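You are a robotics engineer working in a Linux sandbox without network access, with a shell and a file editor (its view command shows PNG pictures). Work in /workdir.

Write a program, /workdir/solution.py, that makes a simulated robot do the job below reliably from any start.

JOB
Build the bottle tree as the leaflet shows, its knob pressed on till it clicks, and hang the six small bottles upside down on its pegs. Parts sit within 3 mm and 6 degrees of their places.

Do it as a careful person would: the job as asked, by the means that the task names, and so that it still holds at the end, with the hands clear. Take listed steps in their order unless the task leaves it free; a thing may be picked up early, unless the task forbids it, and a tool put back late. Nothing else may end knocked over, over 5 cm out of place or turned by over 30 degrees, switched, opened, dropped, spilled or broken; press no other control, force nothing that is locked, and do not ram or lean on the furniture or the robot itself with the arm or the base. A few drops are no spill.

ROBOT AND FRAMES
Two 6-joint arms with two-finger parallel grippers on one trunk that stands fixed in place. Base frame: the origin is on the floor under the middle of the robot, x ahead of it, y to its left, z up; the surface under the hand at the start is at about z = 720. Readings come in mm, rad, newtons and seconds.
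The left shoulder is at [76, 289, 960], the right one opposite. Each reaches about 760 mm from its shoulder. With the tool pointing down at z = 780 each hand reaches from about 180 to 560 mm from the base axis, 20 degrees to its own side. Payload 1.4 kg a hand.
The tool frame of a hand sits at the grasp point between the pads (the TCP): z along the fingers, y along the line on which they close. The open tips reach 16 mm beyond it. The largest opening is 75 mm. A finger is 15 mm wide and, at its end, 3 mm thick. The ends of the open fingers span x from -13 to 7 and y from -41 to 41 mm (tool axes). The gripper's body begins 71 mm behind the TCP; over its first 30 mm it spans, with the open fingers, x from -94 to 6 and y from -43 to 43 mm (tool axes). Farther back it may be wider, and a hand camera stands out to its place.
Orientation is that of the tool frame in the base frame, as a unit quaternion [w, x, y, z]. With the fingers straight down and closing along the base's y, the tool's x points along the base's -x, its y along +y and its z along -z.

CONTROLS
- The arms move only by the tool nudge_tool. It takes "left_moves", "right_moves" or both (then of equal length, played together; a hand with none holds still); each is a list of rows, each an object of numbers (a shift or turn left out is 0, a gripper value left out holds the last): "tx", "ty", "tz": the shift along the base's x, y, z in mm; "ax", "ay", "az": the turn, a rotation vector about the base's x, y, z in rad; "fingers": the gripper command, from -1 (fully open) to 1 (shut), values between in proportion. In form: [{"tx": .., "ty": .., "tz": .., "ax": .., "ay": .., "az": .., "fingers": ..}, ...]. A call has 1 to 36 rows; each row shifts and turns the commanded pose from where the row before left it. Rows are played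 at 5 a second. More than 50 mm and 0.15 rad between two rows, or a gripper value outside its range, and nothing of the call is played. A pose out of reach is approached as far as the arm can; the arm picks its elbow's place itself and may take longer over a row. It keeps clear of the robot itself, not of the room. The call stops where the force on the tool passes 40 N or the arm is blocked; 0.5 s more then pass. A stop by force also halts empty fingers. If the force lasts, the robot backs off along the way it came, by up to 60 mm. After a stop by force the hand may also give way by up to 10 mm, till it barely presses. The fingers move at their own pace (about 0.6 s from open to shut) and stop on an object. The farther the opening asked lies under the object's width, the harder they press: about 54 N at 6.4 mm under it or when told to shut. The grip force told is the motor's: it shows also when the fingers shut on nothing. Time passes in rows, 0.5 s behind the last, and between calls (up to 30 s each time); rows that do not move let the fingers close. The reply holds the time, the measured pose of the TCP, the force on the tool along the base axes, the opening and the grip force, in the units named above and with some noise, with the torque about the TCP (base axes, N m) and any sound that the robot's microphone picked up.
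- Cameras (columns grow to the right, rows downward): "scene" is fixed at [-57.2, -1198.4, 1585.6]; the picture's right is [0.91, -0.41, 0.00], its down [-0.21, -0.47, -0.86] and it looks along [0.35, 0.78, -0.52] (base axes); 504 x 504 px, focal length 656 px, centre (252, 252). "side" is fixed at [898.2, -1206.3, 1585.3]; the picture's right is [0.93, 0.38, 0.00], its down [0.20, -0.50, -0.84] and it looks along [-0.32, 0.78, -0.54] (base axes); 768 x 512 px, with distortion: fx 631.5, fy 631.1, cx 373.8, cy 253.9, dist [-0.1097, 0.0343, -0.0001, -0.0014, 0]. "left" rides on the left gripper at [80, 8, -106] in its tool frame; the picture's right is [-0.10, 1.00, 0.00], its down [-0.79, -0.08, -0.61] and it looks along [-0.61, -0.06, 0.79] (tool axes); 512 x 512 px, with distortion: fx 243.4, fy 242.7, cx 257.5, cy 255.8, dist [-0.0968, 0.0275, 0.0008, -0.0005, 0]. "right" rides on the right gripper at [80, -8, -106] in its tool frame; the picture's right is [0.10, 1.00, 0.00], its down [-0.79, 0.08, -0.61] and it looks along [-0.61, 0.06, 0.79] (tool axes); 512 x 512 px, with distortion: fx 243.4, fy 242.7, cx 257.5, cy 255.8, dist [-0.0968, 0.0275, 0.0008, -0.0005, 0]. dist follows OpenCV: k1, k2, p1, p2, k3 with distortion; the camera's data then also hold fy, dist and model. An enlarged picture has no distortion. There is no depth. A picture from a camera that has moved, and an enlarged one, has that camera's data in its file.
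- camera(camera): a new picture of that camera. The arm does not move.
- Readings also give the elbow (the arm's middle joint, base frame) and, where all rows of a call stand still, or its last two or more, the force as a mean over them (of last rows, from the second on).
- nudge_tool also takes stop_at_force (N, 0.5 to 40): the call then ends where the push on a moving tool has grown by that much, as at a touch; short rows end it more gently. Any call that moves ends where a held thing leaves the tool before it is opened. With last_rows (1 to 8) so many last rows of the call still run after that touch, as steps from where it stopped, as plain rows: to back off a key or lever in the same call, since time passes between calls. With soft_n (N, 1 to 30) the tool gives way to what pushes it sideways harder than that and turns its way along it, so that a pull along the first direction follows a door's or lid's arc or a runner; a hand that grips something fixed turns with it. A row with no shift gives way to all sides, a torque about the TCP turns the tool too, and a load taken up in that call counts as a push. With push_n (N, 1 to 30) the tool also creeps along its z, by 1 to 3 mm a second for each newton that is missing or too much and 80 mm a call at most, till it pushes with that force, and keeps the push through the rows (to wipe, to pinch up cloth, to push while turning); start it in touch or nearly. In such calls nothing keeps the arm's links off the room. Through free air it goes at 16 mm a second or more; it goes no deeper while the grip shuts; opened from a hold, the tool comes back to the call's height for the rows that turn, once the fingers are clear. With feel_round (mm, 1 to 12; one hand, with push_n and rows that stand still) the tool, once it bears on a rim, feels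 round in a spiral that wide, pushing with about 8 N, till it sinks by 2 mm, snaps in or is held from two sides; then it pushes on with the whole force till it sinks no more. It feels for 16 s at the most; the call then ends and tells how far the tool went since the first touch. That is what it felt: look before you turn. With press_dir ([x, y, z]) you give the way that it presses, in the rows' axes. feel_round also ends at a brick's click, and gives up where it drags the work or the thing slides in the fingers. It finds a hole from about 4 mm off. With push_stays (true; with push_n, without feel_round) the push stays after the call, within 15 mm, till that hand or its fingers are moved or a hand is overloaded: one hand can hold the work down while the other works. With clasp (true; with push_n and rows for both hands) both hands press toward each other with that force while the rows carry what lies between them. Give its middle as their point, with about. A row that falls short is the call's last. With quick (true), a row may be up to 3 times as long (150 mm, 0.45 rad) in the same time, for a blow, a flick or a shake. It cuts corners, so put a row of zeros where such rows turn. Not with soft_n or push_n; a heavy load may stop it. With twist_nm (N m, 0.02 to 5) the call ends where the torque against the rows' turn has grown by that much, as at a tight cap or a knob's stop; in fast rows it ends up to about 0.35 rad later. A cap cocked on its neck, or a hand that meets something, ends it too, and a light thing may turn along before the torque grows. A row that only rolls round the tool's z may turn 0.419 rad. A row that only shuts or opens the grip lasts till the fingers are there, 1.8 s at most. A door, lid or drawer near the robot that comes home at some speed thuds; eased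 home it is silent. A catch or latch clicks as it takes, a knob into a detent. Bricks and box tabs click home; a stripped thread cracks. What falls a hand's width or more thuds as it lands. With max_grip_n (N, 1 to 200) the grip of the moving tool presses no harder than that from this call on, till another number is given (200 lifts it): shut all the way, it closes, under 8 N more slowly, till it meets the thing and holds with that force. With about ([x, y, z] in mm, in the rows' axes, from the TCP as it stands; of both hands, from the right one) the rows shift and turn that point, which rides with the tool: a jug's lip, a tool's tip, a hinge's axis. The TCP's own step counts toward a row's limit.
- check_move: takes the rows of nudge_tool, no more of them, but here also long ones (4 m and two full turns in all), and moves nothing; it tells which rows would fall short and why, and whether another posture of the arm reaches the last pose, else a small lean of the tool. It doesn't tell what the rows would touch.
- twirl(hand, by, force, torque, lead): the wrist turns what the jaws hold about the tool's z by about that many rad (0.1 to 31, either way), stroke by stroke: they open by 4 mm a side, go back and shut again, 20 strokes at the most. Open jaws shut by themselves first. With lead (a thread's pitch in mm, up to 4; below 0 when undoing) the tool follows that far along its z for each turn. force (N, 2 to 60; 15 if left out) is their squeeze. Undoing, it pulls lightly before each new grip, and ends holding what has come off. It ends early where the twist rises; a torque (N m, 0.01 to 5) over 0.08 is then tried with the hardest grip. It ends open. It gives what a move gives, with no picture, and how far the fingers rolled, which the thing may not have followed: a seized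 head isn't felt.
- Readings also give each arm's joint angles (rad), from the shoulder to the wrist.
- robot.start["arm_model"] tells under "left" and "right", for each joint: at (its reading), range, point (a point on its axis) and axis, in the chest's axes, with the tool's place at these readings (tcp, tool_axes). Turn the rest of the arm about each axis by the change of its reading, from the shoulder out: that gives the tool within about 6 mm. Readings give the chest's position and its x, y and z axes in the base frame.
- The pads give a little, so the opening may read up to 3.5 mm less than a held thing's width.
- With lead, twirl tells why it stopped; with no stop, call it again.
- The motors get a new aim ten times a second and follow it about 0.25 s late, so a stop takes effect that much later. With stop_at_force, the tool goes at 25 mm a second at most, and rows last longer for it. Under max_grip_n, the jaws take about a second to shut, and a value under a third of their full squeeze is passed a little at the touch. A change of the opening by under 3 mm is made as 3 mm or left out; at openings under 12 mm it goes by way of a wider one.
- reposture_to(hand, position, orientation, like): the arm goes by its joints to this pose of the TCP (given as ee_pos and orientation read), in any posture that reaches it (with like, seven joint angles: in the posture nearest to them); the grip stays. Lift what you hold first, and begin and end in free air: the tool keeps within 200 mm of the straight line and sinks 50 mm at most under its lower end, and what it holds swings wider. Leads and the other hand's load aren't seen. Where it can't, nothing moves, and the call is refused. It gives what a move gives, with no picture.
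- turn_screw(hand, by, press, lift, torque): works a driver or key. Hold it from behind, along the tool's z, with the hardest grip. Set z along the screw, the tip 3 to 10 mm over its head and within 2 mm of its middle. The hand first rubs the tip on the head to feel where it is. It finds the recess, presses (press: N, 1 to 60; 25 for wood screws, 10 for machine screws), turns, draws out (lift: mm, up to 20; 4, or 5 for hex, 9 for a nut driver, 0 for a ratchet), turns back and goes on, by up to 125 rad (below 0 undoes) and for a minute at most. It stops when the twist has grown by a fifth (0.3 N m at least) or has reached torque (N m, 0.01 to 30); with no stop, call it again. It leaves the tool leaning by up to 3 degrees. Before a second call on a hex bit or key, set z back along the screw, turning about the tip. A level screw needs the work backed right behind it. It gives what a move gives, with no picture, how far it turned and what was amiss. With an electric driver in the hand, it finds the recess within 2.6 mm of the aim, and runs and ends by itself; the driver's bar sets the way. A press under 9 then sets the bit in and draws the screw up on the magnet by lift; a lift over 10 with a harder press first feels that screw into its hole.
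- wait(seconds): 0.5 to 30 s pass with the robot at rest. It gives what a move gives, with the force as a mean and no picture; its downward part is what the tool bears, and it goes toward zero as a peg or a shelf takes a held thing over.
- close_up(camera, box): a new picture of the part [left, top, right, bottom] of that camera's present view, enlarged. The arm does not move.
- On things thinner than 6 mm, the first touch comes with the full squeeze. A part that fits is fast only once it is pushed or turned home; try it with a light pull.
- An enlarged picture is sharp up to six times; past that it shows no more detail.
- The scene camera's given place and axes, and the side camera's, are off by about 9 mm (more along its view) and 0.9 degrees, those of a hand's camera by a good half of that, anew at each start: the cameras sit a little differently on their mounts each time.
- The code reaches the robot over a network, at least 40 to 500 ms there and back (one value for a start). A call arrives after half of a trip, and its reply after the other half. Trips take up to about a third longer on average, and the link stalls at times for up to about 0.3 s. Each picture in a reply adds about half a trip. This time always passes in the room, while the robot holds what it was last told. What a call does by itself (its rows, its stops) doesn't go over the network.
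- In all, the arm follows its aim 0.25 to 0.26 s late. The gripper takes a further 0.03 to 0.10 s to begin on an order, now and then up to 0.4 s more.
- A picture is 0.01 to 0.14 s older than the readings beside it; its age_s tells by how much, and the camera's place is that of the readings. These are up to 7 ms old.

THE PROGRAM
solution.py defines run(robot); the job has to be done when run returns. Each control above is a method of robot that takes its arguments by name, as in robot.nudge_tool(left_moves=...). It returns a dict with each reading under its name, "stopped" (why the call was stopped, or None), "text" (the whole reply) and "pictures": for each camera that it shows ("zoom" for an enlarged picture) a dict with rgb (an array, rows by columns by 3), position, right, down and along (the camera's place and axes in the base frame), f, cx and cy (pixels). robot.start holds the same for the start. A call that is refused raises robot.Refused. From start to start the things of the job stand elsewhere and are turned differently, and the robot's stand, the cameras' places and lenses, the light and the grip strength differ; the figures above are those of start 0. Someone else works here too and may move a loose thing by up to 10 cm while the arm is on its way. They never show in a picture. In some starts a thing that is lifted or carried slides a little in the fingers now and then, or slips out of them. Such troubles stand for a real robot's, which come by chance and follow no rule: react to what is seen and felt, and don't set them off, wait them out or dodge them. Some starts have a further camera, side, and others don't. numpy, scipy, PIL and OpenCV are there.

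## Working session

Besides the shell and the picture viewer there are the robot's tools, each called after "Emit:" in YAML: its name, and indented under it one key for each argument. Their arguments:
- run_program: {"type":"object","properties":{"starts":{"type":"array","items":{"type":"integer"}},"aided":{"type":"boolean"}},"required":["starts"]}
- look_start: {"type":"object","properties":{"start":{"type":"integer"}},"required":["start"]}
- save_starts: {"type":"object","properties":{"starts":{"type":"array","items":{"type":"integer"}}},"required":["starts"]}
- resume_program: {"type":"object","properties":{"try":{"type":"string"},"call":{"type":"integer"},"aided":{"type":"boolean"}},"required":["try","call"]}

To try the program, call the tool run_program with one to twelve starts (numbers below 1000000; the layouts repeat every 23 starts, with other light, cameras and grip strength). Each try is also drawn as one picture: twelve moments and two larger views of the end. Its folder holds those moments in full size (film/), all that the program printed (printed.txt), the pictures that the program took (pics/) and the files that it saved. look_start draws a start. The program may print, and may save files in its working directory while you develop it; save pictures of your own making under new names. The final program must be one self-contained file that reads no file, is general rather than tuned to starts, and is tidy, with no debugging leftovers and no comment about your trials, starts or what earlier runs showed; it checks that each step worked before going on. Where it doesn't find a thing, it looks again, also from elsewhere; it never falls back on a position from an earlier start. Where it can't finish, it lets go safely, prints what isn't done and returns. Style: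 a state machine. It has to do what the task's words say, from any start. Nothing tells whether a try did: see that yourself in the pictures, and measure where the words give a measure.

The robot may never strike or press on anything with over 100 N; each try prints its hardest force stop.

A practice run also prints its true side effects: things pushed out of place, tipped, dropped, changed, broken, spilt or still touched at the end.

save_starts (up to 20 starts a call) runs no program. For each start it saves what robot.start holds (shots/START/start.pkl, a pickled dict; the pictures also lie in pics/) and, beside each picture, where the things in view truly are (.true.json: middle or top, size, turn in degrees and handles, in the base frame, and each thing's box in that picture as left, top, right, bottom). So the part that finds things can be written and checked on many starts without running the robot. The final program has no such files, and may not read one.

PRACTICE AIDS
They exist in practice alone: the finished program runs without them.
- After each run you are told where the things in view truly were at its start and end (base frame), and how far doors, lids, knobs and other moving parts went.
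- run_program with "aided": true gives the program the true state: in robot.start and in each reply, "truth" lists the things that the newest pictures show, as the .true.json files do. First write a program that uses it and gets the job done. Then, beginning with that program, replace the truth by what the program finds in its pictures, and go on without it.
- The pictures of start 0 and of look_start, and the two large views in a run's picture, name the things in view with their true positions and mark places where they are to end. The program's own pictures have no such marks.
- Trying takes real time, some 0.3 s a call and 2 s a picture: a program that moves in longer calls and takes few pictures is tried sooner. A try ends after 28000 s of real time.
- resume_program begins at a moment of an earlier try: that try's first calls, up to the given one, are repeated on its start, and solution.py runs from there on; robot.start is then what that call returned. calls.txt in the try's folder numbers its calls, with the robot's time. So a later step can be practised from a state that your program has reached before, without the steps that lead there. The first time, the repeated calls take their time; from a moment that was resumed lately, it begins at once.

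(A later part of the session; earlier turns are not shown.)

```bash
cd /workdir; cat src/6_*.py
```

```text
# ----------------------------------------------------------------------------------------- arms

class Setback(Exception):
    """A step did not go as planned."""


ROW_KEYS = ('tx', 'ty', 'tz', 'ax', 'ay', 'az')
ROW_LIMIT, ROWS_A_CALL = (49.0, 0.148), 36
BRISK, CAREFUL, SLOW = (42.0, 0.125), (18.0, 0.08), (7.0, 0.04)
STIFFNESS = np.array([80.0, 80.0, 80.0, 20.0, 10.0, 10.0])
IDLE_BAND, FRICTION = np.array([0.008, 0.010, 0.010, 0.019, 0.017, 0.016]), 0.144
STEP_SCATTER = np.array([0.0025, 0.006, 0.007, 0.007, 0.004, 0.004])
BACKLASH, ASTRAY = 0.0023, 0.075
JOINT_SETS = (np.arange(64)[:, None] >> np.arange(6)) % 2


def tool_steps(hand, path):
    """Shift and turn of the tool, in the base's axes, between neighbours on a path of joint angles."""
    T = tool_pose(hand, path)
    turns = Rotation.from_matrix(T[1:, :3, :3] @ np.swapaxes(T[:-1, :3, :3], 1, 2)).as_rotvec()
    return np.hstack([np.diff(T[:, :3, 3], axis=0), turns])


def duration(steps, speed):
    return np.maximum(norm(steps[:, :3]) / speed[0], norm(steps[:, 3:]) / speed[1])


def paced(hand, corners, speed):
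    """A point for each row along a path through the corners, easing in and out."""
    path = np.vstack([np.linspace(a, b, 12) for a, b in zip(corners, corners[1:])])
    rows = np.maximum(duration(tool_steps(hand, path), speed), np.abs(np.diff(path, axis=0)).max(1) / 0.16)
    along = np.r_[0, np.cumsum(rows + 1e-9)]
    count = np.arange(1, int(along[-1]) + 4)
    pace = np.cumsum(np.minimum(np.minimum(count, count[::-1]) / 2.5, 1))
    return np.column_stack([np.interp(pace / pace[-1] * along[-1], along, joint) for joint in path.T])


class Arm:
    """One arm in the joint angles of its readings.

    A joint comes to rest short of its aim, by a droop and by a friction band against its way.
    Both are learned from the moves and added to the aims.
    """

    def __init__(self, arms, hand):
        self.arms, self.hand = arms, hand
        self.q = joints_for(hand, read_pose(hand, arms.reply))[0]
        self.aim, self.aim_known = self.q, False
        self.sense, self.droop, self.band = np.zeros(6), np.zeros(6), IDLE_BAND
        self.load = 0.0

    @property
    def opening(self):
        return self.arms.reply[self.hand + '_gripper_width']

    @property
    def grip(self):
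        return self.arms.reply[self.hand + '_grip_force']

    def read(self):
        q = joints_for(self.hand, read_pose(self.hand, self.arms.reply))[0]
        self.sense = np.clip(self.sense + (q - self.q) / BACKLASH, -1, 1)
        self.q = q

    def push_aims(self, q, force, point):
        """What to add to the aims for a force in N at a point."""
        return np.r_[force, np.cross(point, force)] @ joint_steps(self.hand, q) / 1000 / STIFFNESS

    def aims_for(self, q, way):
        band = self.band + FRICTION * np.abs(gravity_torques(self.hand, q, self.load)) / STIFFNESS
        lift = self.push_aims(q, 9.81 * self.load * UP, tool_pose(self.hand, q)[:3, 3])
        return q + self.droop + way * band + lift

    def play(self, aims, opening=None):
        """Sends the aims as rows; a stop raises a Setback."""
        rows = []
        for aim in np.clip(aims, JOINT_LOW, JOINT_HIGH):
            count = 1
            while duration(steps := tool_steps(self.hand, np.linspace(self.aim, aim, count + 1)), ROW_LIMIT).max() > 1:
                count += 1
            rows += [dict(zip(ROW_KEYS, map(float, step))) for step in steps]
            self.aim = aim
        if opening is not None:
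            rows[0]['fingers'] = float(1 - 2 * opening / OPEN)
        self.aim_known = False
        for first in range(0, len(rows), ROWS_A_CALL):
            reply = self.arms.call('nudge_tool', **{self.hand + '_moves': rows[first:first + ROWS_A_CALL]})
            if reply['stopped']:
                raise Setback(f'the {self.hand} arm stopped: {reply["stopped"]}')
        self.aim_known = True

    def follow(self, path, opening=None, free=True, extra=0):
        """Moves through the points of a path, one a row; extra is added to their aims."""
        way = np.clip((path[min(2, len(path) - 1)] - self.q) / 0.001, -1, 1)
        aims = [self.aims_for(self.q, 0.8 * way)]
        for before, q, more in zip([self.q, *path], path, np.broadcast_to(extra, np.shape(path))):
            way = np.clip(way + (q - before) / 0.001, -1, 1)
            aims.append(self.aims_for(q, way) + more)
        far = np.abs(path - self.q).max() > 0.05
        self.play(aims, opening)
        if free and np.abs(path[-1] - self.q).max() > ASTRAY:
            self.aim_known = False
            raise Setback(f'the {self.hand} arm did not get where it was sent')
        if free:
            short = np.clip(path[-1] - self.q, -0.02, 0.02) * (np.abs(way) == 1)
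            self.droop = self.droop + 0.08 * short
            self.band = np.clip(self.band + 0.06 * short * way, 0.3 * IDLE_BAND, 2.5 * IDLE_BAND)
            if far:
                self.sense = np.where(np.abs(way) == 1, way, self.sense)
                self.arms.report()

    def relax(self):
        """Takes off whatever force the aims put on the work."""
        self.play(np.linspace(self.aim, self.aims_for(self.q, 0), 3)[1:])

    def set_fingers(self, opening):
        self.play([self.aim], opening)
        for _ in range(3):
            before = self.opening
            if abs(before - opening) < 2 or (before > opening and self.grip > 20):
                break
            self.play([self.aim])
            if abs(self.opening - before) < 0.5:
                break

    def jump_to(self, q):
        """Goes to q by the robot's own motion, after which the aim is known again."""
        self.aim = np.clip(self.aims_for(q, 0), JOINT_LOW, JOINT_HIGH)
        T = tool_pose(self.hand, self.aim)
        x, y, z, w = map(float, Rotation.from_matrix(T[:3, :3]).as_quat())
        reply = self.arms.call('reposture_to', hand=self.hand, position=T[:3, 3].tolist(), orientation=[w, x, y, z])
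        if reply['stopped']:
            raise Setback(f'the {self.hand} arm stopped: {reply["stopped"]}')
        self.aim_known = True


class Arms(dict):
    """Both arms, the last reply of the robot, and the belief that follows its readings."""

    def __init__(self, robot):
        super().__init__()
        self.robot, self.reply, self.heard = robot, robot.start, ''
        self.update({hand: Arm(self, hand) for hand in SIDE})
        self.belief = Belief(self.postures())

    def call(self, control, **arguments):
        try:
            self.reply = getattr(self.robot, control)(**arguments)
        except self.robot.Refused as refusal:
            raise Setback(f'the robot refused a move: {refusal}') from refusal
        self.heard += str(self.reply.get('heard') or '')
        for arm in self.values():
            arm.read()
        self.report()
        return self.reply

    def postures(self):
        return {hand: Posture(arm.q, arm.sense, arm.opening, arm.load) for hand, arm in self.items()}

    def report(self):
        self.belief.visit(self.postures())


class Motion:
    """Moves the arms to true poses, as far as the belief knows them."""

    def __init__(self, arms, planner):
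        self.arms, self.belief, self.planner = arms, arms.belief, planner

    def as_read(self, hand, path):
        arm, belief = self.arms[hand], self.belief
        sense, result = arm.sense, []
        for before, q in zip([belief.joints[hand], *path], path):
            sense = np.clip(sense + (q - before) / BACKLASH, -1, 1)
            result.append(q - belief.error_terms(hand, Posture(q, sense, 0, arm.load)) @ belief.errors[hand])
        return np.array(result)

    @staticmethod
    def joints(hand, poses):
        q, room = joints_for(hand, poses)
        if np.min(room) < 0:
            raise Setback(f'the {hand} hand cannot reach there')
        return q

    def travel(self, hand, goal, opening=None):
        arm = self.arms[hand]
        corners = self.planner.way(hand, goal, max(arm.opening, opening or 0))
        arm.follow(self.as_read(hand, paced(hand, corners, BRISK)), opening)

    def park(self, hand):
        rest = self.planner.rest(hand)
        if np.abs(self.belief.joints[hand] - rest).max() > 0.1:
            self.travel(hand, rest)

    def sweep(self, hand, poses, speed, free=True):
        corners = np.vstack([self.belief.joints[hand], self.joints(hand, poses)])
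        self.arms[hand].follow(self.as_read(hand, paced(hand, corners, speed)), free=free)

    def slide(self, hand, goal, speed, free=True):
        """Moves the tool to a pose in a straight line."""
        start = self.belief.pose(hand)
        step = step_of_pose(inverse(start) @ goal)
        self.sweep(hand, start @ pose_of_step(np.outer(np.linspace(0.2, 1, 5), step)), speed, free)

    def effects(self, hand, frame):
        """How each joint moves a frame that rides on the tool, as a small step in that frame."""
        return adjoint(inverse(self.belief.pose(hand) @ frame)) @ joint_steps(hand, self.belief.joints[hand])

    def trim(self, hand, goal, frame, weights, enough):
        """Nudges a frame that rides on the tool onto a goal, with the joints that step most surely."""
        for attempt in range(6):
            error = weights * step_of_pose(inverse(self.belief.pose(hand) @ frame) @ goal)
            effects = weights[:, None] * self.effects(hand, frame)
            moves = (np.linalg.pinv(effects * JOINT_SETS[:, None], 1e-3) @ error) * JOINT_SETS
            misses = norm(error - moves @ effects.T) ** 2 + 0.5 * JOINT_SETS @ (STEP_SCATTER * norm(effects.T)) ** 2
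            move = moves[(misses + 100 * norm(moves) ** 2).argmin()]
            if norm(error) < enough * (1 + 0.12 * attempt) or not move.any():
                break
            self.arms[hand].follow(self.as_read(hand, [self.belief.joints[hand] + move]))

    def press(self, hand, poses, frame, force):
        """Takes the tool through poses, one a row, while a frame on it bears on the work with a force."""
        arm = self.arms[hand]
        path = self.as_read(hand, self.joints(hand, poses))
        shares = ramp(np.arange(1, len(path) + 1), 0, 2 + norm(force) / 6)
        arm.follow(path, free=False, extra=[arm.push_aims(q, share * force, (tool_pose(hand, q) @ frame)[:3, 3])
                                            for q, share in zip(path, shares)])
        arm.relax()
```

```bash
cd /workdir; cat src/7_*.py
```

```text
# -------------------------------------------------------------------------------------- planning

@dataclass(eq=False)
class Hold:
    """A way to hold a part: the tool's pose in the part's frame, but for the part's symmetry."""
    grasp: np.ndarray
    width: float
    opening: float
    cost: float
    picks: bool = True
    fits: bool = True


def grasp_at(height, lean, ahead=0.0, roll=0.0):
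    """The part's axis runs so far ahead of the TCP, lean degrees from the fingers toward the camera."""
    return shift(z=height) @ spin(2, roll * DEG) @ spin(1, -lean * DEG) @ shift(z=-ahead)


@dataclass(eq=False)
class Kind:
    """How a part is handled.

    tip: its frame that goes ahead, along -z; depth: how far it goes on; forces: the N that are
    tried for that in turn, and twist: how far it may be turned to and fro meanwhile.
    play: how far off it may sit across and along its seat, and by what tilt and turn.
    """
    shape: Shape
    tip: np.ndarray
    depth: float
    forces: tuple
    twist: float
    play: tuple
    mass: float
    holds: list

    @property
    def spins(self):
        return spin(2, np.arange(0, 2 * np.pi - 0.01, self.shape.period or 15 * DEG))


FROM_ABOVE = ((-175, 0), (-160, 0), (-145, 0.3), (-130, 0.8), (-115, 2))
KINDS = {kind.shape: kind for kind in (
    Kind(TIER, HERE, 20, (5, 10, 17, 28), 1.5 * DEG, (0.25, 2, 0.006, 0.025), 0.08,
         [Hold(grasp_at(80, lean, 8, roll), 48, 63, cost)
          for lean, cost in FROM_ABOVE for roll in (-10, 0, 10, 50, 60, 70)]),
    Kind(KNOB, HERE, 12, (12, 22, 33), 0, (0.15, 1, 0.004, 0.001), 0.02,
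         [Hold(grasp_at(28, lean, 3), 40, 64, cost) for lean, cost in FROM_ABOVE]),
    Kind(PEG, HERE, SOCKET_DEPTH, (5, 8, 11, 14, 18, 23, 28), 14 * DEG, (0.15, 6, 0.008, 0.001), 0.02,
         [Hold(grasp_at(90, lean), 15, 39, cost) for lean, cost in ((-150, 0), (-135, 0), (-120, 0.8))]),
    Kind(BOTTLE, shift(z=BOTTLE_LENGTH) @ FLIP, PEG_LENGTH - SOCKET_DEPTH, (3, 5), 5 * DEG, (1.5, 4, 0.06, 0.001), 0.12,
         [Hold(grasp_at(132, lean, ahead), 26, 52, cost, fits=False)
          for lean, ahead, cost in ((-150, 0, 0.3), (-135, 0, 0), (-120, 0, 0.3), (-105, 6, 1), (-95, 8, 2))]
         + [Hold(grasp_at(32, lean), 53, OPEN, cost, picks=False) for lean, cost in ((30, 0), (45, 0), (60, 0.8))]))}

TURNING_HOLDS = [Hold(grasp_at(84, lean, 8, roll), 48, 61, cost) for lean, cost in (*FROM_ABOVE, (-138, 0.5))
                 for roll in range(0, 360, 60) for roll in (roll - 15, roll - 7, roll, roll + 7, roll + 15)]


@dataclass(eq=False)
class Seat:
    """A place on the tree: where the tip of its part ends, in the frame of the owner."""
    kind: Kind
    owner: Body
    frame: np.ndarray
    part: Body = None


@dataclass
class Pick:
    hand: str
    part: Body
    hold: Hold
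    grasp: np.ndarray


@dataclass
class Fitting:
    """turn: by how much the tree has to be turned first; frame: the seat's, spun as the tip will be."""
    hand: str
    hold: Hold
    seat: Seat
    turn: float
    frame: np.ndarray


BACK_OFF, STAND_OFF, LIFT = 70.0, 30.0, 55.0
TRAVEL_MARGIN, LEAST_MARGIN = 28.0, 3.0
MAST = np.array([[10, 0, 1000, 0, 0, 1, 90, 0, 600]], float)
PLATFORM_FRONT, PLATFORM_TOP, LEAFLET_FRONT, LEAFLET_TOP = 135.0, 893.0, 735.0, 1060.0
RESTS = [(300, 330, 1020, -25, 60, 0), (270, 400, 1050, -30, 55, 0), (240, 540, 1060, -5, 45, 0)]
CAMERA = np.array([80.0, 0.0, -106.0])
TREE_RADIUS, HANDY_COLUMN = 175.0, 520.0
NOTHING = (np.inf, None)


def stance(hand, x, y, z, yaw, pitch, roll):
    """Joint angles for a pose given for the left hand, in degrees, and mirrored for the right."""
    side = SIDE[hand]
    return joints_for(hand, shift(x, side * y, z) @ spin(2, side * yaw * DEG) @ spin(1, pitch * DEG)
                      @ spin(0, side * roll * DEG) @ pose(TOOL[:3, :3]))[0]


def part_balls(shape):
    """Balls that about fill a part."""
    balls = []
    for x, y, z, *axis, radius, _, half in shape.solids:
        centre, axis = np.array([x, y, z]), np.array(axis)
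        size = min(radius, half)
        balls += [(*centre + along * axis, size)
                  for along in np.linspace(size - half, half - size, int(2 * (half - size) / size) + 1)]
        if radius > 10:
            across = unit(np.cross(axis, (0.6, 0.8, 0)))
            balls += [(*centre + end * (half - 3) * axis
                       + (radius - 3) * (np.cos(angle) * across + np.sin(angle) * np.cross(axis, across)), 3)
                      for end in (-1, 1) for angle in np.arange(6) * 60 * DEG]
    return np.array(balls)


def sight_line(target, radius):
    """Balls along the hand camera's line of sight toward a point of the tool frame."""
    return np.c_[CAMERA + np.outer(np.linspace(0.2, 0.9, 14), target - CAMERA), np.full(14, radius)]


def ball_gaps(balls, others):
    return (norm(balls[..., None, :3] - others[..., None, :, :3]) - others[..., None, :, 3]).min(-1)


def least(options):
    return min(options, key=lambda option: option[0], default=NOTHING)


def cheapest(costs, clearance_of, tries=600):
    """The total cost and index of the best candidate that keeps clear; narrow gaps cost extra."""
    best = NOTHING
    for flat in np.argsort(costs, axis=None)[:tries]:
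        index = np.unravel_index(flat, costs.shape)
        if costs[index] + 0.1 >= best[0]:
            break
        gap = clearance_of(*index)
        if gap > LEAST_MARGIN:
            best = least([best, (costs[index] + 5 * np.exp(-gap / 6), index)])
    return best


class Planner:
    """Chooses grasps, turns of the tree and ways, in the true joint angles of the belief."""

    def __init__(self, belief, foot):
        self.belief, self.foot = belief, foot
        self.random = np.random.default_rng(0)

    def turned(self, angle):
        """The motion of the tree when it is turned about its column."""
        middle = pose(place=self.belief.pose(self.foot)[:3, 3])
        return middle @ spin(2, angle) @ inverse(middle)

    def nearer(self):
        """A small shift that brings a far tree toward the robot, as far as there is room for it."""
        column = self.belief.pose(self.foot)[:3, 3] + 15 * UP
        shifts = np.array([(x, y, 0) for x in range(0, -50, -8) for y in (0, -12, 12, -24, 24)], float)
        room = distances(column + shifts, self.solids(*self.belief.riders(self.foot)))
        costs = (column[0] + shifts[:, 0] - HANDY_COLUMN).clip(0) + 0.3 * norm(shifts)
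        return shifts[np.where(room >= min(room[0], TREE_RADIUS), costs, np.inf).argmin()]

    def solids(self, *without, motion=HERE):
        """All that is in the way, after a motion of the tree."""
        belief = self.belief
        return np.vstack([MAST] + [
            carry_solids((motion if belief.rides_on(body, self.foot) else HERE) @ belief.pose(body), body.shape.solids)
            for body in belief.things() if body not in without])

    def loaded_hand(self, hand, opening):
        part = self.belief.held(hand)
        return np.vstack([hand_balls(opening), *([carry_balls(part.local, part_balls(part.shape))] if part else [])])

    def rest(self, hand):
        """Where an idle arm waits: clear of all that the tree can sweep, and with a view of it."""
        sweep = np.array([[*carry(self.belief.pose(self.foot), 160 * UP), *UP, TREE_RADIUS, 0, 160]])
        for place in RESTS:
            q = stance(hand, *place)
            balls = arm_balls(hand, q, self.loaded_hand(hand, OPEN))
            if (distances(balls[:, :3], sweep) - balls[:, 3]).min() > 45:
                break
        return q

    def resting_balls(self, hand):
        return arm_balls(hand, self.rest(hand), hand_balls(OPEN))

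    @staticmethod
    def clearance(hand, q, tool_balls, solids, other_arm, far=LEAFLET_FRONT):
        """The narrowest gap around an arm; far is how far ahead it may reach, short of the leaflet."""
        balls = arm_balls(hand, q, tool_balls)
        x, z = balls[..., 0], balls[..., 2]
        links = balls.shape[-2] - len(tool_balls)
        gaps = np.minimum.reduce([distances(balls[..., :3], solids), z - TABLE,
                                  np.maximum(x - PLATFORM_FRONT, z - PLATFORM_TOP),
                                  np.maximum(far - x, z - LEAFLET_TOP) + TRAVEL_MARGIN,
                                  ball_gaps(balls, other_arm) - 6]) - balls[..., 3]
        gaps[..., :links] -= 10
        outer = balls[..., links:, :][..., tool_balls[:, 0] > 30, :]
        own = ball_gaps(outer, balls[..., :links - 3, :]) - outer[..., 3] + 15
        return np.minimum(gaps.min(-1), own.min(-1))

    def effort(self, hand, poses):
        """Joint angles for rows of tool poses, and how awkward the worst pose of each row is."""
        q, room = joints_for(hand, poses)
        read = q - self.belief.errors[hand][:6]
        room = np.minimum(room, np.minimum(read - JOINT_LOW, JOINT_HIGH - read).min(-1))
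        cost = 5 * np.exp(-room.clip(0) / 0.15) + 0.6 * q[..., 4] ** 2 + 0.15 * q[..., 5] ** 2
        return q, np.where(room > 0.07, cost, np.inf).max(-1)

    def pick(self, hand, parts, hold):
        """The best way for a hand to take one of the parts in this hold."""
        belief, spins = self.belief, KINDS[parts[0].shape].spins
        places = np.array([belief.pose(part) for part in parts])
        grasps = (places[:, None] @ spins @ hold.grasp)[:, :, None]
        q, costs = self.effort(hand, np.concatenate(
            [grasps @ shift(z=-BACK_OFF * np.array([1, 0.5, 0.2, 0])), shift(z=LIFT) @ grasps], 2))
        costs += hold.cost + norm(places[:, None, :2, 3] - belief.pose(self.foot)[:2, 3]) / 150
        solids, others = self.solids(), [self.solids(part) for part in parts]
        balls, other_arm = hand_balls(hold.opening), self.resting_balls(OTHER[hand])
        sight = sight_line(BACK_OFF * UP, 0)[:, :3]

        def gap(k, s):
            far = max(LEAFLET_FRONT, places[k, 0, 3] + 45)
            view = distances(carry(grasps[k, s, 0] @ shift(z=-BACK_OFF), sight), others[k]).min()
            return min(self.clearance(hand, q[k, s, :4], balls, solids, other_arm, far).min(),
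                       self.clearance(hand, q[k, s, 4], balls, others[k], other_arm, far), max(view, LEAST_MARGIN + 0.1))

        cost, index = cheapest(costs, gap)
        return (cost, Pick(hand, parts[index[0]], hold, spins[index[1]] @ hold.grasp)) if index else NOTHING

    def elbow_room(self, part):
        """How far from the tree's column an arm can stay on its way to a part."""
        place, column = self.belief.pose(part)[:3, 3] * (1, 1, 0), self.belief.pose(self.foot)[:3, 3] * (1, 1, 0)
        return max(pass_by(shoulder * (1, 1, 0), place[None], column).item() for shoulder in SHOULDER.values())

    def picks(self, groups):
        """For the first group of parts that has any: the best pick of each hand and hold, cheapest first."""
        for parts in groups:
            found = [self.pick(hand, parts, hold) for hand in SIDE for hold in KINDS[parts[0].shape].holds if hold.picks]
            if least(found)[1]:
                return sorted((option for option in found if option[1]), key=lambda option: option[0])
        raise Setback(f'neither hand can take the {groups[0][0].shape.name}')

    def fitting(self, hand, hold, grasp, part, seats, turns):
        """The best way to set a part, held so, on one of the seats, after one of the turns."""
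        kind = seats[0].kind
        frames = np.array([seat.frame @ kind.spins for seat in seats])
        owners = np.array([self.belief.pose(seat.owner) for seat in seats])
        tips = self.turned(turns)[:, None, None] @ (owners[:, None] @ frames)
        tip_to_tool = inverse(kind.tip) @ grasp
        outs = shift(z=np.array([kind.depth + STAND_OFF, kind.depth, kind.depth / 2, 0, 0]))
        backs = shift(z=-BACK_OFF * np.array([0, 0, 0, 0, 1]))
        q, costs = self.effort(hand, tips[..., None, :, :] @ (outs @ tip_to_tool @ backs))
        costs += ((turns != 0) * (6 if part.parent in SIDE else 2.5) + 1.2 * np.abs(turns))[:, None, None]
        balls, other_arm = hand_balls(hold.opening), self.resting_balls(OTHER[hand])
        sight = sight_line(inverse(tip_to_tool)[:3, 3], -4)[:-3]
        solids = {}

        def gap(t, k, s):
            if t not in solids:
                solids[t] = self.solids(part, motion=self.turned(turns[t]))
            return min(self.clearance(hand, q[t, k, s], balls, solids[t], other_arm).min(),
                       self.clearance(hand, q[t, k, s, 1], np.vstack([balls, sight]), solids[t], other_arm))

        cost, index = cheapest(costs, gap)
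        return (cost, Fitting(hand, hold, seats[index[1]], turns[index[0]], frames[index[1:]])) if index else NOTHING

    def route(self, picks, seats, turns):
        """The easiest pick and fitting that go together, directly or by a hand-over, if there are any."""
        options = {}
        for cost, pick in picks:
            ways = [(pick.hand, pick.hold, pick.grasp)]
            if not pick.hold.fits:
                cost += 3
                ways = [(OTHER[pick.hand], hold, hold.grasp) for hold in seats[0].kind.holds if hold.fits]
            for hand, hold, grasp in ways:
                if (hand, hold) not in options and cost < least(options.values())[0]:
                    more, fitting = self.fitting(hand, hold, grasp, pick.part, seats, turns)
                    options[hand, hold] = cost + more + hold.cost, (pick, fitting)
        cost, plan = least(options.values())
        return plan if cost < np.inf else (picks[0][1], None)

    def turning(self, tier, angle):
        """The grasp on the tier that gets the tree farthest toward a turn, and the tree's motions in that."""
        holds, options = TURNING_HOLDS, []
        shares = np.array([1, 0.75, 0.5, 0.34, 0.2])
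        stages = np.outer(shares, np.linspace(0, 1, 6))
        motions = pose(place=stages[..., None] * self.nearer()) @ self.turned(stages * angle)
        grasps = np.array([hold.grasp for hold in holds])
        tools = motions[:, None] @ (self.belief.pose(tier) @ grasps)[:, None]
        tools = np.concatenate([tools, tools[:, :, [0, 0, 5, 5]] @ shift(z=-BACK_OFF * np.array([1, 0.5, 0.5, 1]))], 2)
        balls, solids = hand_balls(holds[0].opening), {}
        for hand in [hand for hand in SIDE if not self.belief.held(hand)]:
            other_arm = self.resting_balls(OTHER[hand])
            q, costs = self.effort(hand, tools)
            costs += np.array([hold.cost for hold in holds]) + 5 / shares[:, None]

            def gap(k, g):
                gaps = []
                for step, poses in ((0, [0, 6, 7]), (2, [2]), (3, [3]), (5, [5, 8, 9])):
                    if (k, step) not in solids:
                        solids[k, step] = self.solids(motion=motions[k, step])
                    gaps.append(self.clearance(hand, q[k, g, poses], balls, solids[k, step], other_arm).min())
                    if gaps[-1] < LEAST_MARGIN:
                        break
                return min(gaps)

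            cost, index = cheapest(costs, gap)
            if index:
                options.append((cost, (Pick(hand, tier, holds[index[1]], grasps[index[1]]), motions[index[0], 1:])))
        if not options:
            raise Setback('there is no way to turn the tree')
        return least(options)[1]

    def free_spot(self, part, opening, taker):
        """A pose on the table for a part in a hand, well clear of other things and handy for the taker."""
        hand, kind, count = part.parent, KINDS[part.shape], 500
        spots = shift(*self.random.uniform((370, -520), (560, 400), (count, 2)).T, TABLE)
        solids = self.solids(part)
        room = distances(spots[:, :3, 3] + 15 * UP, solids) - part.shape.solids[0, 6]
        spots, room = spots[room > 35], room[room > 35]
        places = spots[:, None] @ kind.spins
        tools = (places @ inverse(part.local))[:, :, None]
        q, costs = self.effort(hand, np.concatenate([tools, tools @ shift(z=-BACK_OFF), shift(z=LIFT) @ tools], 2))
        retaking = [self.effort(taker, (places @ hold.grasp)[:, :, None])[1].min(1) + hold.cost
                    for hold in kind.holds if hold.picks]
        apart = norm(spots[:, :3, 3] - self.belief.pose(self.foot)[:3, 3])
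        costs += (np.min(retaking, 0).clip(max=20) - room.clip(max=100) / 25 - apart.clip(max=300) / 50)[:, None]
        balls, other_arm = hand_balls(opening), self.resting_balls(OTHER[hand])
        index = cheapest(costs, lambda k, s: self.clearance(hand, q[k, s], balls, solids, other_arm).min())[1]
        if index is None:
            raise Setback(f'there is no room to put the {part.shape.name} down')
        return places[index]

    def meeting(self, part, wanted):
        """Joint angles for the hand that holds the part, and the pick by which the other takes it."""
        giver, kind, count = part.parent, KINDS[part.shape], 500
        taker, uniform = OTHER[giver], self.random.uniform
        places = (shift(*uniform((340, -250, 880), (540, 250, 1180), (count, 3)).T)
                  @ spin(2, SIDE[giver] * uniform(50, 150, count) * DEG) @ spin(1, uniform(20, 110, count) * DEG)
                  @ shift(*-part.shape.middle))
        held = places[:, None] @ kind.spins
        backs = shift(z=-BACK_OFF * np.array([0, 0.5, 1]))
        given, giving = self.effort(giver, (held @ inverse(part.local))[:, :, None] @ backs)
        taken, taking = self.effort(taker, (held @ wanted.grasp)[:, :, None] @ backs)
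        costs = (giving[:, :, None] + taking[:, None] + ((places[:, 2, 3] - TABLE) / 150 - places[:, 2, 2])[:, None, None])
        costs += (costs > costs.min((1, 2), keepdims=True) + 0.02) * 0.5
        solids, open_hand = self.solids(part), hand_balls(wanted.opening)
        loaded = self.loaded_hand(giver, OPEN)

        def gap(k, g, t):
            giving_arm = arm_balls(giver, given[k, g, 0], hand_balls(OPEN))
            taking_arm = arm_balls(taker, taken[k, t, 0], open_hand)
            return min(self.clearance(giver, given[k, g], loaded, solids, self.resting_balls(taker)).min() - 20,
                       self.clearance(taker, taken[k, t], open_hand, solids, self.resting_balls(giver) + 999).min() - 15,
                       self.clearance(taker, taken[k, t], open_hand, MAST, giving_arm).min(),
                       self.clearance(giver, given[k, g], hand_balls(OPEN), MAST, taking_arm).min())

        cost, index = cheapest(costs, gap)
        if index is None:
            raise Setback('there is no room to pass the part from hand to hand')
        return given[index[0], index[1], 0], Pick(taker, part, wanted, kind.spins[index[2] - index[1]] @ wanted.grasp)

    def other_arm(self, hand):
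        other = OTHER[hand]
        return arm_balls(other, self.belief.joints[other], hand_balls(self.belief.postures[other].opening))

    def allows(self, hand, poses, opening, margin):
        """Which of the tool poses a hand can take as things stand."""
        q, costs = self.effort(hand, poses[..., None, :, :])
        gaps = self.clearance(hand, q[..., 0, :], hand_balls(opening), self.solids(self.belief.held(hand)), self.other_arm(hand))
        return np.isfinite(costs) & (gaps > margin)

    def way(self, hand, goal, opening):
        """Corners of a path to the goal that keeps a margin wherever its ends allow one."""
        belief = self.belief
        balls, solids, other_arm = self.loaded_hand(hand, opening), self.solids(belief.held(hand)), self.other_arm(hand)
        ends = np.array([belief.joints[hand], goal])
        end_balls = arm_balls(hand, ends, balls)
        far = max(LEAFLET_FRONT, end_balls[..., 0].max() + 10)
        end_gaps = self.clearance(hand, ends, balls, solids, other_arm, far)
        marks = np.array([(0, 0, 0, 0), (88, 0, -117, 0), (-90, 0, -60, 0)], float)

        def apart(a, b):
            return norm(arm_balls(hand, a, marks)[..., :3] - arm_balls(hand, b, marks)[..., :3]).max(-1)

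        def is_clear(q, margin):
            needed = np.minimum(margin, (end_gaps - 2.5 + 0.12 * apart(q[:, None], ends)).min(1))
            return self.clearance(hand, q, balls, solids, other_arm, far) >= needed

        tools = tool_pose(hand, ends)[:, None]
        eased = np.concatenate([shift(z=np.array([50, 110, 190])) @ tools, tools @ shift(z=np.array([-50, -110])),
                                shift(x=np.array([-60, -120]), z=90) @ tools], 1).reshape(-1, 4, 4)
        nodes, blocked = ends, set()
        for margin in TRAVEL_MARGIN * np.array([1, 1, 1, 0.7, 0.5]):
            q, room = joints_for(hand, eased)
            nodes = np.vstack([nodes, q[(room > 0.08) & is_clear(q, margin)]])
            costs = apart(nodes[:, None], nodes) + 60 * norm(nodes[:, None] - nodes) + 25
            passed = set()
            for edge in blocked if margin == TRAVEL_MARGIN else ():
                costs[edge] = costs[edge[::-1]] = np.inf
            for _ in range(150):
                lengths, previous = dijkstra(costs, indices=1, return_predecessors=True)
                if np.isinf(lengths[0]):
                    break
                route = [0]
                while route[-1] != 1:
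                    route.append(previous[route[-1]])
                for edge in zip(route, route[1:]):
                    line = np.linspace(*nodes[list(edge)], int(costs[edge] / 18) + 2)
                    if edge not in passed and not is_clear(line, margin).all():
                        costs[edge] = costs[edge[::-1]] = np.inf
                        blocked.add(edge)
                        break
                    passed.add(edge)
                else:
                    return nodes[route]
            between = ends[0] + self.random.uniform(size=(30, 1)) * (ends[1] - ends[0])
            eased = (shift(*self.random.uniform((-120, -80, 0), (30, 80, 230), (30, 3)).T)
                     @ tool_pose(hand, between + self.random.normal(0, 0.15, (30, 6))))
        raise Setback(f'there is no free way for the {hand} arm')
```

```bash
cd /workdir; cat src/8_*.py
```

```text
# ------------------------------------------------------------------------------------------ job

FIRST_LOOKOUTS = [(270, 190, 1060, -30, 78, 0), (330, 250, 1030, -45, 45, -30), (350, 350, 1050, 10, 68, 0)]
MORE_LOOKOUTS = [(430, 200, 1090, -10, 58, 0), (420, 450, 1050, 25, 60, 0), (300, 420, 1030, 45, 80, 0)]
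ENTRY_GAP, ENTRY_DEPTH = 5.5, 6.5
HOME, NEARLY_HOME, BESIDE = 1.0, 2.2, 11.0
EASY_REACH = 740.0
PATIENCE, MOST_TURNS, MOST_GATHERED = 10, 8, 4


class Job:
    """The state machine. Each state is a method that returns the next one."""

    def __init__(self, robot):
        self.arms = Arms(robot)
        self.belief = self.arms.belief
        self.eyes = Eyes(robot, self.arms)
        self.foot, self.holder, self.tier = [self.new_body(shape) for shape in (FOOT, HOLDER, TIER)]
        self.bottles = [self.new_body(BOTTLE) for _ in range(6)]
        self.knob = self.new_body(KNOB)
        self.pegs = [self.new_body(PEG) for _ in HOLES]
        self.planner = Planner(self.belief, self.foot)
        self.motion = Motion(self.arms, self.planner)
        self.steps = {'the upper tier': [Seat(KINDS[TIER], self.foot, shift(z=COLUMN_TOP - 0.5) @ spin(2, 60 * DEG))],
                      'the knob': [Seat(KINDS[KNOB], self.tier, shift(z=TIER_TOP))]}
        for name, shape, depth in (('pegs', PEG, SOCKET_DEPTH), ('bottles', BOTTLE, 0)):
            for level, owner, sockets in (('lower', self.foot, FOOT_SOCKETS), ('upper', self.tier, TIER_SOCKETS)):
                self.steps[f'the {level} {name}'] = [Seat(KINDS[shape], owner, socket @ shift(z=-depth))
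                                                     for socket in sockets]
        self.sought = [self.foot, self.holder, self.tier, *self.bottles, self.knob]
        self.views, self.ways_out, self.setbacks = [], {}, []
        self.turns = self.gathered = 0
        self.pick = self.fitting = None

    def new_body(self, shape):
        return self.belief.add(shape, HERE, np.eye(6))

    def run(self):
        state = self.begin
        while state:
            state = self.step(state)

    def step(self, state):
        try:
            return state()
        except Setback as setback:
            self.setbacks.append(str(setback))
            return self.recover if len(self.setbacks) < PATIENCE else self.give_up

    # What the states share.

    @property
    def part(self):
        return self.pick.part

    @property
    def seats(self):
        return [seat for step in self.steps.values() for seat in step]

    def lineage(self, body):
        return self.lineage(body.parent) + [body] if isinstance(body, Body) else []

    def doubt(self, *bodies):
        """These things, and what they stand on, have to be looked for."""
        doubted = {*self.sought, *(link for body in bodies for link in self.lineage(body))}
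        self.sought = [body for body in self.belief.bodies if body in doubted]

    def expect(self, hand, *bodies):
        """Makes sure that things are in their places: by a hand's camera, or else by all of them."""
        fits, views = self.eyes.look(hand, *bodies), []
        for body in bodies:
            if body not in fits or fits[body].quality < GOOD_FIT:
                views = views or [self.eyes.picture(camera) for camera in self.eyes.cameras]
                if not self.is_there(body, views):
                    self.doubt(body)
                    raise Setback(f'the {body.shape.name} is not where it was')

    def is_there(self, body, views):
        """A part that no camera can see is taken to be there if what it sits on is."""
        seen = self.eyes.confirm(body, views)
        return self.is_there(body.parent, views) if seen is None and isinstance(body.parent, Body) else seen

    def take(self, pick):
        """Goes to a part and closes the fingers on it."""
        hand, part, motion, belief = pick.hand, pick.part, self.motion, self.belief

        def tool_at(back):
            return belief.pose(part) @ pick.grasp @ shift(z=-np.asarray(back, float))

        motion.travel(hand, motion.joints(hand, tool_at(BACK_OFF)), pick.hold.opening)
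        self.expect(hand, part)
        if norm((inverse(tool_at(BACK_OFF)) @ belief.pose(hand))[:3, 3]) > 22:
            raise Setback(f'the {part.shape.name} has moved')
        self.ways_out[hand] = tool_at(BACK_OFF), pick.hold.opening
        motion.sweep(hand, tool_at([50, 25, 0]), CAREFUL)
        ends = carry(belief.pose(part), [(0, 0, 0), 2 * part.shape.middle * UP])
        fits = self.eyes.look_closely(hand, ends, part.shape.solids[0, 6] + 10, self.lineage(part))
        if part in fits and fits[part].quality < POOR_FIT:
            self.expect(hand, part)
        motion.trim(hand, tool_at(0), HERE, np.array([0.5, 1, 0.5, 30, 15, 30]), 1.5)
        self.arms[hand].set_fingers(0)
        if abs(self.arms[hand].opening - pick.hold.width + 1) > 4:
            self.doubt(part)
            raise Setback(f'the fingers missed the {part.shape.name}')

    def seize(self, pick):
        """The part now moves with the hand, which has centred it between its pads."""
        belief, hand, part = self.belief, pick.hand, pick.part
        self.pick = pick
        belief.attach(part, hand)
        self.arms[hand].load = KINDS[part.shape].mass
        to_tool = adjoint(inverse(part.local))
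        belief.loosen(part, to_tool @ spread(0.7, 2, 0.7, 0.04, 0.015, 0.04) @ to_tool.T)
        axis = part.local[:3, 2]
        level = unit(axis * (1, 0, 1))
        T = pose_of_step(np.r_[0, 0, 0, np.cross(axis, level)]) @ part.local
        T[1, 3] = 0
        rows = np.array([[0, 1 / 0.4, 0, 0, 0, 0], [0, 0, 0, *np.cross(level, (0, 1, 0)) / 0.01]]) @ adjoint(T)
        belief.fuse(hand, part, T, rows.T @ rows)

    def leave(self, hand):
        """Takes a hand out of a narrow place by its way out, which may begin with opening."""
        goal, opening = self.ways_out[hand]
        if opening:
            self.arms[hand].load = 0.0
            self.arms[hand].relax()
            self.arms[hand].set_fingers(opening)
        del self.ways_out[hand]
        self.motion.slide(hand, goal, CAREFUL, free=False)

    def let_go(self, hand, opening):
        self.ways_out[hand] = self.belief.pose(hand) @ shift(z=-BACK_OFF), opening
        self.leave(hand)

    def seat_at(self, out):
        """Where the tip of the part belongs when it is so far out of its seat."""
        return self.belief.pose(self.fitting.seat.owner) @ self.fitting.frame @ shift(z=out)

    def tip(self):
        return self.part.local @ self.fitting.seat.kind.tip

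    def tool_at(self, out):
        return self.seat_at(out) @ inverse(self.tip())

    def miss(self):
        """The step from the seat to the tip of the part."""
        return step_of_pose(inverse(self.seat_at(0)) @ self.belief.pose(self.part.parent) @ self.tip())

    def look_at_entry(self, *cameras):
        points = carry(self.seat_at(self.fitting.seat.kind.depth), np.outer((-30, 45), UP))
        bodies = dict.fromkeys(self.belief.riders(self.foot) + [self.part])
        views = [view for camera in cameras if (view := self.eyes.close_up(camera, points, 25))]
        self.eyes.settle(self.part, views)
        for view in views:
            self.eyes.observe(view, bodies)

    def jostled(self, by=0.0):
        """The tree stands loose and its tier has play, so both give way to what is set on them."""
        self.belief.loosen(self.foot, table_doubt(FOOT, self.foot.local, 1.2 + 0.7 * by, 0.015 + by / 200))
        if self.tier.parent is self.foot:
            self.belief.loosen(self.tier, spread(0.05, 0.05, 0.05, 0.003, 0.003, 0.012))

    def watch(self):
        """The miss after the part has touched the tree."""
        self.jostled(norm(self.miss()[:2]))
        self.belief.loosen(self.part, grip_doubt(self.part, 0.3, 0.008))
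        self.look_at_entry(self.pick.hand)
        return self.miss()

    def has_started(self):
        """Whether the part in the hand is so far on its seat that pulling it back could take the tree along."""
        return (self.fitting and self.part.parent == self.fitting.hand and norm(self.miss()[:2]) < BESIDE
                and -10 < self.miss()[2] < self.fitting.seat.kind.depth - ENTRY_DEPTH)

    def clicked(self):
        return self.knob.parent in SIDE and 'snap' in self.arms.heard

    def outlying(self):
        return [bottle for bottle in self.belief.things(BOTTLE) if self.gathered < MOST_GATHERED and min(
            norm((self.belief.pose(bottle)[:3, 3] - shoulder)[:2]) for shoulder in SHOULDER.values()) > EASY_REACH]

    def undone(self):
        return [name for name, step in self.steps.items() if not all(seat.part for seat in step)]

    # The states that find things.

    def begin(self):
        """Gathers pictures from high over the table."""
        for lookout in FIRST_LOOKOUTS:
            for hand, arm in self.arms.items():
                if arm.aim_known:
                    self.views.append(self.eyes.picture(hand))
                    arm.follow(paced(hand, [arm.q, stance(hand, *lookout)], BRISK))
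                else:
                    arm.jump_to(stance(hand, *lookout))
        for view in self.views[:2]:
            self.eyes.match_fingers(view)
        return self.survey

    def survey(self):
        """Seeks what is missing, from one place after another."""
        eyes, views = self.eyes, self.views
        self.views = []
        for lookout in (None, *MORE_LOOKOUTS, *FIRST_LOOKOUTS):
            hands = [hand for hand in SIDE if lookout is None or self.go_to_lookout(hand, lookout)]
            views = [eyes.picture(camera) for camera in eyes.fixed] + [
                view for view in views if view.camera in SIDE] + [eyes.picture(hand) for hand in hands]
            self.sought = [body for body in self.sought if not self.locate(body, views)]
            if not self.sought:
                break
        for body in self.sought:
            self.lose(body)
        self.sought = []
        return self.choose

    def go_to_lookout(self, hand, lookout):
        q = stance(hand, *lookout)
        if self.belief.held(hand) or not self.planner.allows(hand, tool_pose(hand, q), OPEN, TRAVEL_MARGIN):
            return False
        self.motion.travel(hand, q)
        return True

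    def locate(self, body, views):
        if body.parent in SIDE or (body.known and self.is_there(body, views)):
            body.misses = 0
            return True
        new = not body.known
        if not self.eyes.find(body, views):
            return False
        self.unseat(body)
        if body is self.holder and new:
            for peg, hole in zip(self.pegs, HOLES):
                self.belief.put(peg, body, hole, spread(0.3, 0.3, 0.3, 0.005, 0.005, 0.001))
        return True

    def unseat(self, body):
        for seat in self.seats:
            if seat.part is body:
                seat.part = None

    def lose(self, body):
        self.unseat(body)
        body.known, body.parent = False, None

    # The states that do the work.

    def choose(self):
        """Decides what comes next, in the order of the leaflet."""
        belief, planner = self.belief, self.planner
        in_hand = self.pick and self.part.parent in SIDE
        if not in_hand:
            self.eyes.look(self.eyes.fixed[0])
        self.doubt(*(body for body in belief.things() if body.misses > 1 and body.parent not in SIDE))
        if self.sought:
            return self.survey
        if not self.undone():
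            return self.inspect
        seats = [seat for seat in self.steps[self.undone()[0]] if not seat.part]
        shape, tree = seats[0].kind.shape, belief.riders(self.foot)
        parts = [body for body in belief.things(shape) if body not in tree]
        if in_hand and self.part not in parts:
            return self.put_down
        if not parts or not self.foot.known:
            self.doubt(*(body for body in belief.bodies if body.shape and not body.known))
            raise Setback(f'the {(shape if self.foot.known else FOOT).name} is not to be seen')
        if in_hand:
            picks = [(0, replace(self.pick, grasp=inverse(self.part.local)))]
        elif shape is TIER and self.outlying():
            return self.gather
        else:
            picks = planner.picks([[part] for part in sorted(parts, key=planner.elbow_room)] if shape is BOTTLE else [parts])
        may_turn = self.tier in tree and self.turns < MOST_TURNS
        self.pick, self.fitting = planner.route(picks, seats, np.arange(-180, 181, 15) * DEG if may_turn else np.zeros(1))
        if self.fitting and self.fitting.turn:
            return self.turn
        if not in_hand:
            return self.fetch
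        if not self.fitting:
            return self.put_down
        return self.approach if self.fitting.hand == self.pick.hand else self.hand_over

    def gather(self):
        """Before the tree grows in the way, brings in a bottle at the edge of reach, or one that bars it."""
        place = self.belief.pose(self.outlying()[0])[:3, 3]
        bottles = sorted(self.belief.things(BOTTLE), key=lambda bottle: norm(self.belief.pose(bottle)[:3, 3] - place))
        self.gathered += 1
        self.pick = self.planner.picks([[bottle] for bottle in bottles])[0][1]
        return self.fetch

    def turn(self):
        """Turns the tree by its tier, to bring a seat within reach."""
        belief, motion = self.belief, self.motion
        self.turns += 1
        if self.part.parent in SIDE:
            motion.park(self.part.parent)
        pick, motions = self.planner.turning(self.tier, self.fitting.turn)
        hand, planned = pick.hand, belief.pose(self.foot)[:3, 3]
        motion.park(OTHER[hand])
        self.take(pick)
        before, since = belief.pose(hand), shift(*belief.pose(self.foot)[:3, 3] - planned)
        try:
            motion.sweep(hand, shift(z=-2) @ since @ motions @ inverse(since) @ before, (18.0, 0.1), free=False)
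            self.arms[hand].relax()
        finally:
            moved = belief.pose(hand) @ inverse(before)
            middle = carry(moved @ belief.pose(self.tier), TIER_TOP * UP)
            self.foot.local = shift(*middle[:2], TABLE) @ spin(2, yaw_of(self.foot.local) + yaw_of(moved))
            belief.loosen(self.foot, table_doubt(FOOT, self.foot.local, 3, 0.06))
            self.ways_out[hand] = belief.pose(hand) @ shift(z=-BACK_OFF), pick.hold.opening
        self.leave(hand)
        self.expect(hand, self.foot)
        return self.choose

    def fetch(self):
        hand = self.pick.hand
        self.motion.park(OTHER[hand])
        self.take(self.pick)
        self.seize(self.pick)
        self.ways_out[hand] = shift(z=LIFT) @ self.belief.pose(hand), None
        self.leave(hand)
        return self.choose

    def hand_over(self):
        """A bottle is taken by its neck but hung by its body, so it changes hands."""
        giver, opening = self.pick.hand, self.pick.hold.opening
        q, pick = self.planner.meeting(self.part, self.fitting.hold)
        self.motion.park(pick.hand)
        self.motion.travel(giver, q)
        self.take(pick)
        self.seize(pick)
        del self.ways_out[pick.hand]
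        self.let_go(giver, opening)
        return self.choose

    def approach(self):
        """Brings the part before its seat, and looks at the two from all sides."""
        hand, kind, motion = self.pick.hand, self.fitting.seat.kind, self.motion
        motion.park(OTHER[hand])
        motion.travel(hand, motion.joints(hand, self.tool_at(kind.depth + STAND_OFF)))
        self.expect(hand, self.fitting.seat.owner, self.part)
        if norm(self.miss()[:2]) > 25:
            raise Setback(f'the tree or the {kind.shape.name} has moved')
        self.ways_out[hand] = self.tool_at(kind.depth + STAND_OFF), None
        motion.slide(hand, self.tool_at(kind.depth + 12), SLOW)
        self.look_at_entry(OTHER[hand], *self.eyes.fixed, hand)
        return self.enter

    def enter(self):
        """Aims the part and pecks at the seat till it finds its way in."""
        hand, kind, motion = self.pick.hand, self.fitting.seat.kind, self.motion
        weights = np.array([1, 1, 0.3, 35, 35, 25 if kind.shape.period else 5])
        for _ in range(4):
            for _ in range(2):
                motion.trim(hand, self.seat_at(kind.depth + ENTRY_GAP), self.tip(), weights, 0.9)
                self.look_at_entry(hand)
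                if norm(self.miss()[:2]) < 1.2:
                    break
            motion.slide(hand, self.tool_at(kind.depth - ENTRY_DEPTH), SLOW, free=False)
            miss = self.watch()
            if miss[2] < kind.depth - 2.5 and norm(miss[:2]) < 4:
                return self.feed
            motion.slide(hand, self.tool_at(kind.depth + 12), SLOW, free=False)
            self.watch()
        raise Setback(f'the {kind.shape.name} does not go onto its seat')

    def feed(self):
        """Moves the part along its seat in growing strides, for as long as it goes freely."""
        self.arms.heard = ''
        goal, stride = self.fitting.seat.kind.depth - ENTRY_DEPTH, 5
        while goal > 0 and (miss := self.miss())[2] < goal + 1.8 and norm(miss[:2]) < 4:
            goal = max(miss[2] - stride, -1)
            self.motion.slide(self.pick.hand, self.tool_at(goal), SLOW if stride < 20 else CAREFUL, free=False)
            stride = min(2 * stride, 30)
        return self.press

    def press(self):
        """Presses the part home, harder each time that it does not give.

        Twisting eases a tight fit, and a force steeper than the seat keeps the tree from sliding.
        """
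        hand, kind = self.pick.hand, self.fitting.seat.kind
        forces, out, gain = list(kind.forces), self.miss()[2], 0.0
        while forces:
            rows = np.arange(1, 21 if out > NEARLY_HOME and kind.twist else 11)
            twists = spin(2, kind.twist * (out > HOME) * np.sin(rows * np.pi / 5))
            tips = self.seat_at((out - rows / len(rows) * np.clip(gain, 1, 5)).clip(-1))
            roomy = self.planner.allows(hand, tips @ twists @ inverse(self.tip()), self.pick.hold.width, LEAST_MARGIN)
            twists[~roomy] = HERE
            self.motion.press(hand, tips @ twists @ inverse(self.tip()), self.tip(),
                              -forces[0] * unit(tips[0, :3, 2] + 0.7 * UP))
            if self.clicked():
                return self.release
            miss = self.watch()
            out, gain = miss[2], out - miss[2]
            if norm(miss[:2]) > BESIDE:
                break
            if self.part is not self.knob and out < (HOME if gain > 0.5 else NEARLY_HOME):
                return self.release
            if gain < 3:
                del forces[0]
        if self.part is not self.knob and self.has_started():
            return self.release
        raise Setback(f'the {kind.shape.name} does not go home')

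    def release(self):
        seat, part = self.fitting.seat, self.part
        across, along, tilt, turn = seat.kind.play
        local = self.fitting.frame @ shift(z=max(self.miss()[2], 0)) @ inverse(seat.kind.tip)
        self.pick.grasp = inverse(part.local)
        to_part = adjoint(seat.kind.tip)
        self.belief.put(part, seat.owner, local, to_part @ spread(across, across, along, tilt, tilt, turn) @ to_part.T)
        self.jostled()
        seat.part = part
        self.let_go(self.pick.hand, self.pick.hold.opening)
        return self.check

    def check(self):
        """Sees that the part sits home by itself."""
        hand, part = self.pick.hand, self.part
        self.expect(hand, part)
        ends = carry(self.belief.pose(part), [(0, 0, 0), 2 * part.shape.middle * UP])
        for camera in (OTHER[hand], hand):
            self.eyes.look_closely(camera, ends, 35, self.belief.riders(self.foot))
        if self.miss()[2] > NEARLY_HOME and part is not self.knob:
            return self.regrip
        self.setbacks, self.turns = [], 0
        return self.choose

    def regrip(self):
        self.setbacks.append(f'the {self.part.shape.name} stands proud of its seat')
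        if len(self.setbacks) >= PATIENCE:
            self.unseat(self.part)
            return self.give_up
        self.take(self.pick)
        self.unseat(self.part)
        self.seize(self.pick)
        self.ways_out[self.pick.hand] = self.tool_at(self.fitting.seat.kind.depth + STAND_OFF), None
        return self.press

    def put_down(self):
        """Stands the part on the table, where either hand can take it anew."""
        self.setbacks.append(f'the {self.part.shape.name} cannot be brought to its place')
        self.set_down()
        self.expect(self.pick.hand, self.part)
        return self.choose if len(self.setbacks) < PATIENCE else self.give_up

    def set_down(self):
        hand, part, motion = self.pick.hand, self.part, self.motion
        motion.park(OTHER[hand])
        place = self.planner.free_spot(part, self.pick.hold.opening, hand if part.shape is BOTTLE else OTHER[hand])
        tool = place @ inverse(part.local)
        motion.travel(hand, motion.joints(hand, shift(z=LIFT) @ tool))
        self.eyes.look(hand, part)
        self.ways_out[hand] = self.belief.pose(hand), None
        motion.slide(hand, shift(z=-2) @ place @ inverse(part.local), SLOW, free=False)
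        self.belief.put(part, None, place, table_doubt(part.shape, place, 4, 0.05))
        self.let_go(hand, self.pick.hold.opening)

    # The states that end a setback, or the job.

    def recover(self):
        """Sees what the hands still hold, and gets them into the open."""
        for hand, arm in self.arms.items():
            if not arm.aim_known:
                arm.jump_to(arm.q)
            part = self.belief.held(hand)
            if part and arm.opening < self.pick.hold.width - 8:
                arm.load = 0.0
                self.lose(part)
                self.doubt(part, self.foot)
        if self.clicked():
            return self.release
        if self.has_started():
            return self.press
        for hand in list(self.ways_out):
            self.leave(hand)
        return self.choose

    def inspect(self):
        """A last look from all sides, with the hands clear."""
        for hand in SIDE:
            self.motion.park(hand)
        views = [self.eyes.picture(camera) for camera in self.eyes.cameras]
        self.doubt(*(seat.part for seat in self.seats
                     if seat.part.shape is not PEG and not self.eyes.confirm(seat.part, views)))
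        if self.sought:
            raise Setback('a part is no longer on the tree')
        print('The bottle tree is built and the six bottles hang on it.')

    def give_up(self):
        for hand in SIDE:
            try:
                if self.belief.held(hand):
                    self.set_down()
                self.motion.park(hand)
            except Setback as setback:
                self.setbacks.append(str(setback))
        print(f'Not done: {", ".join(self.undone())}; {self.setbacks[-1]}.')


def run(robot):
    Job(robot).run()
```

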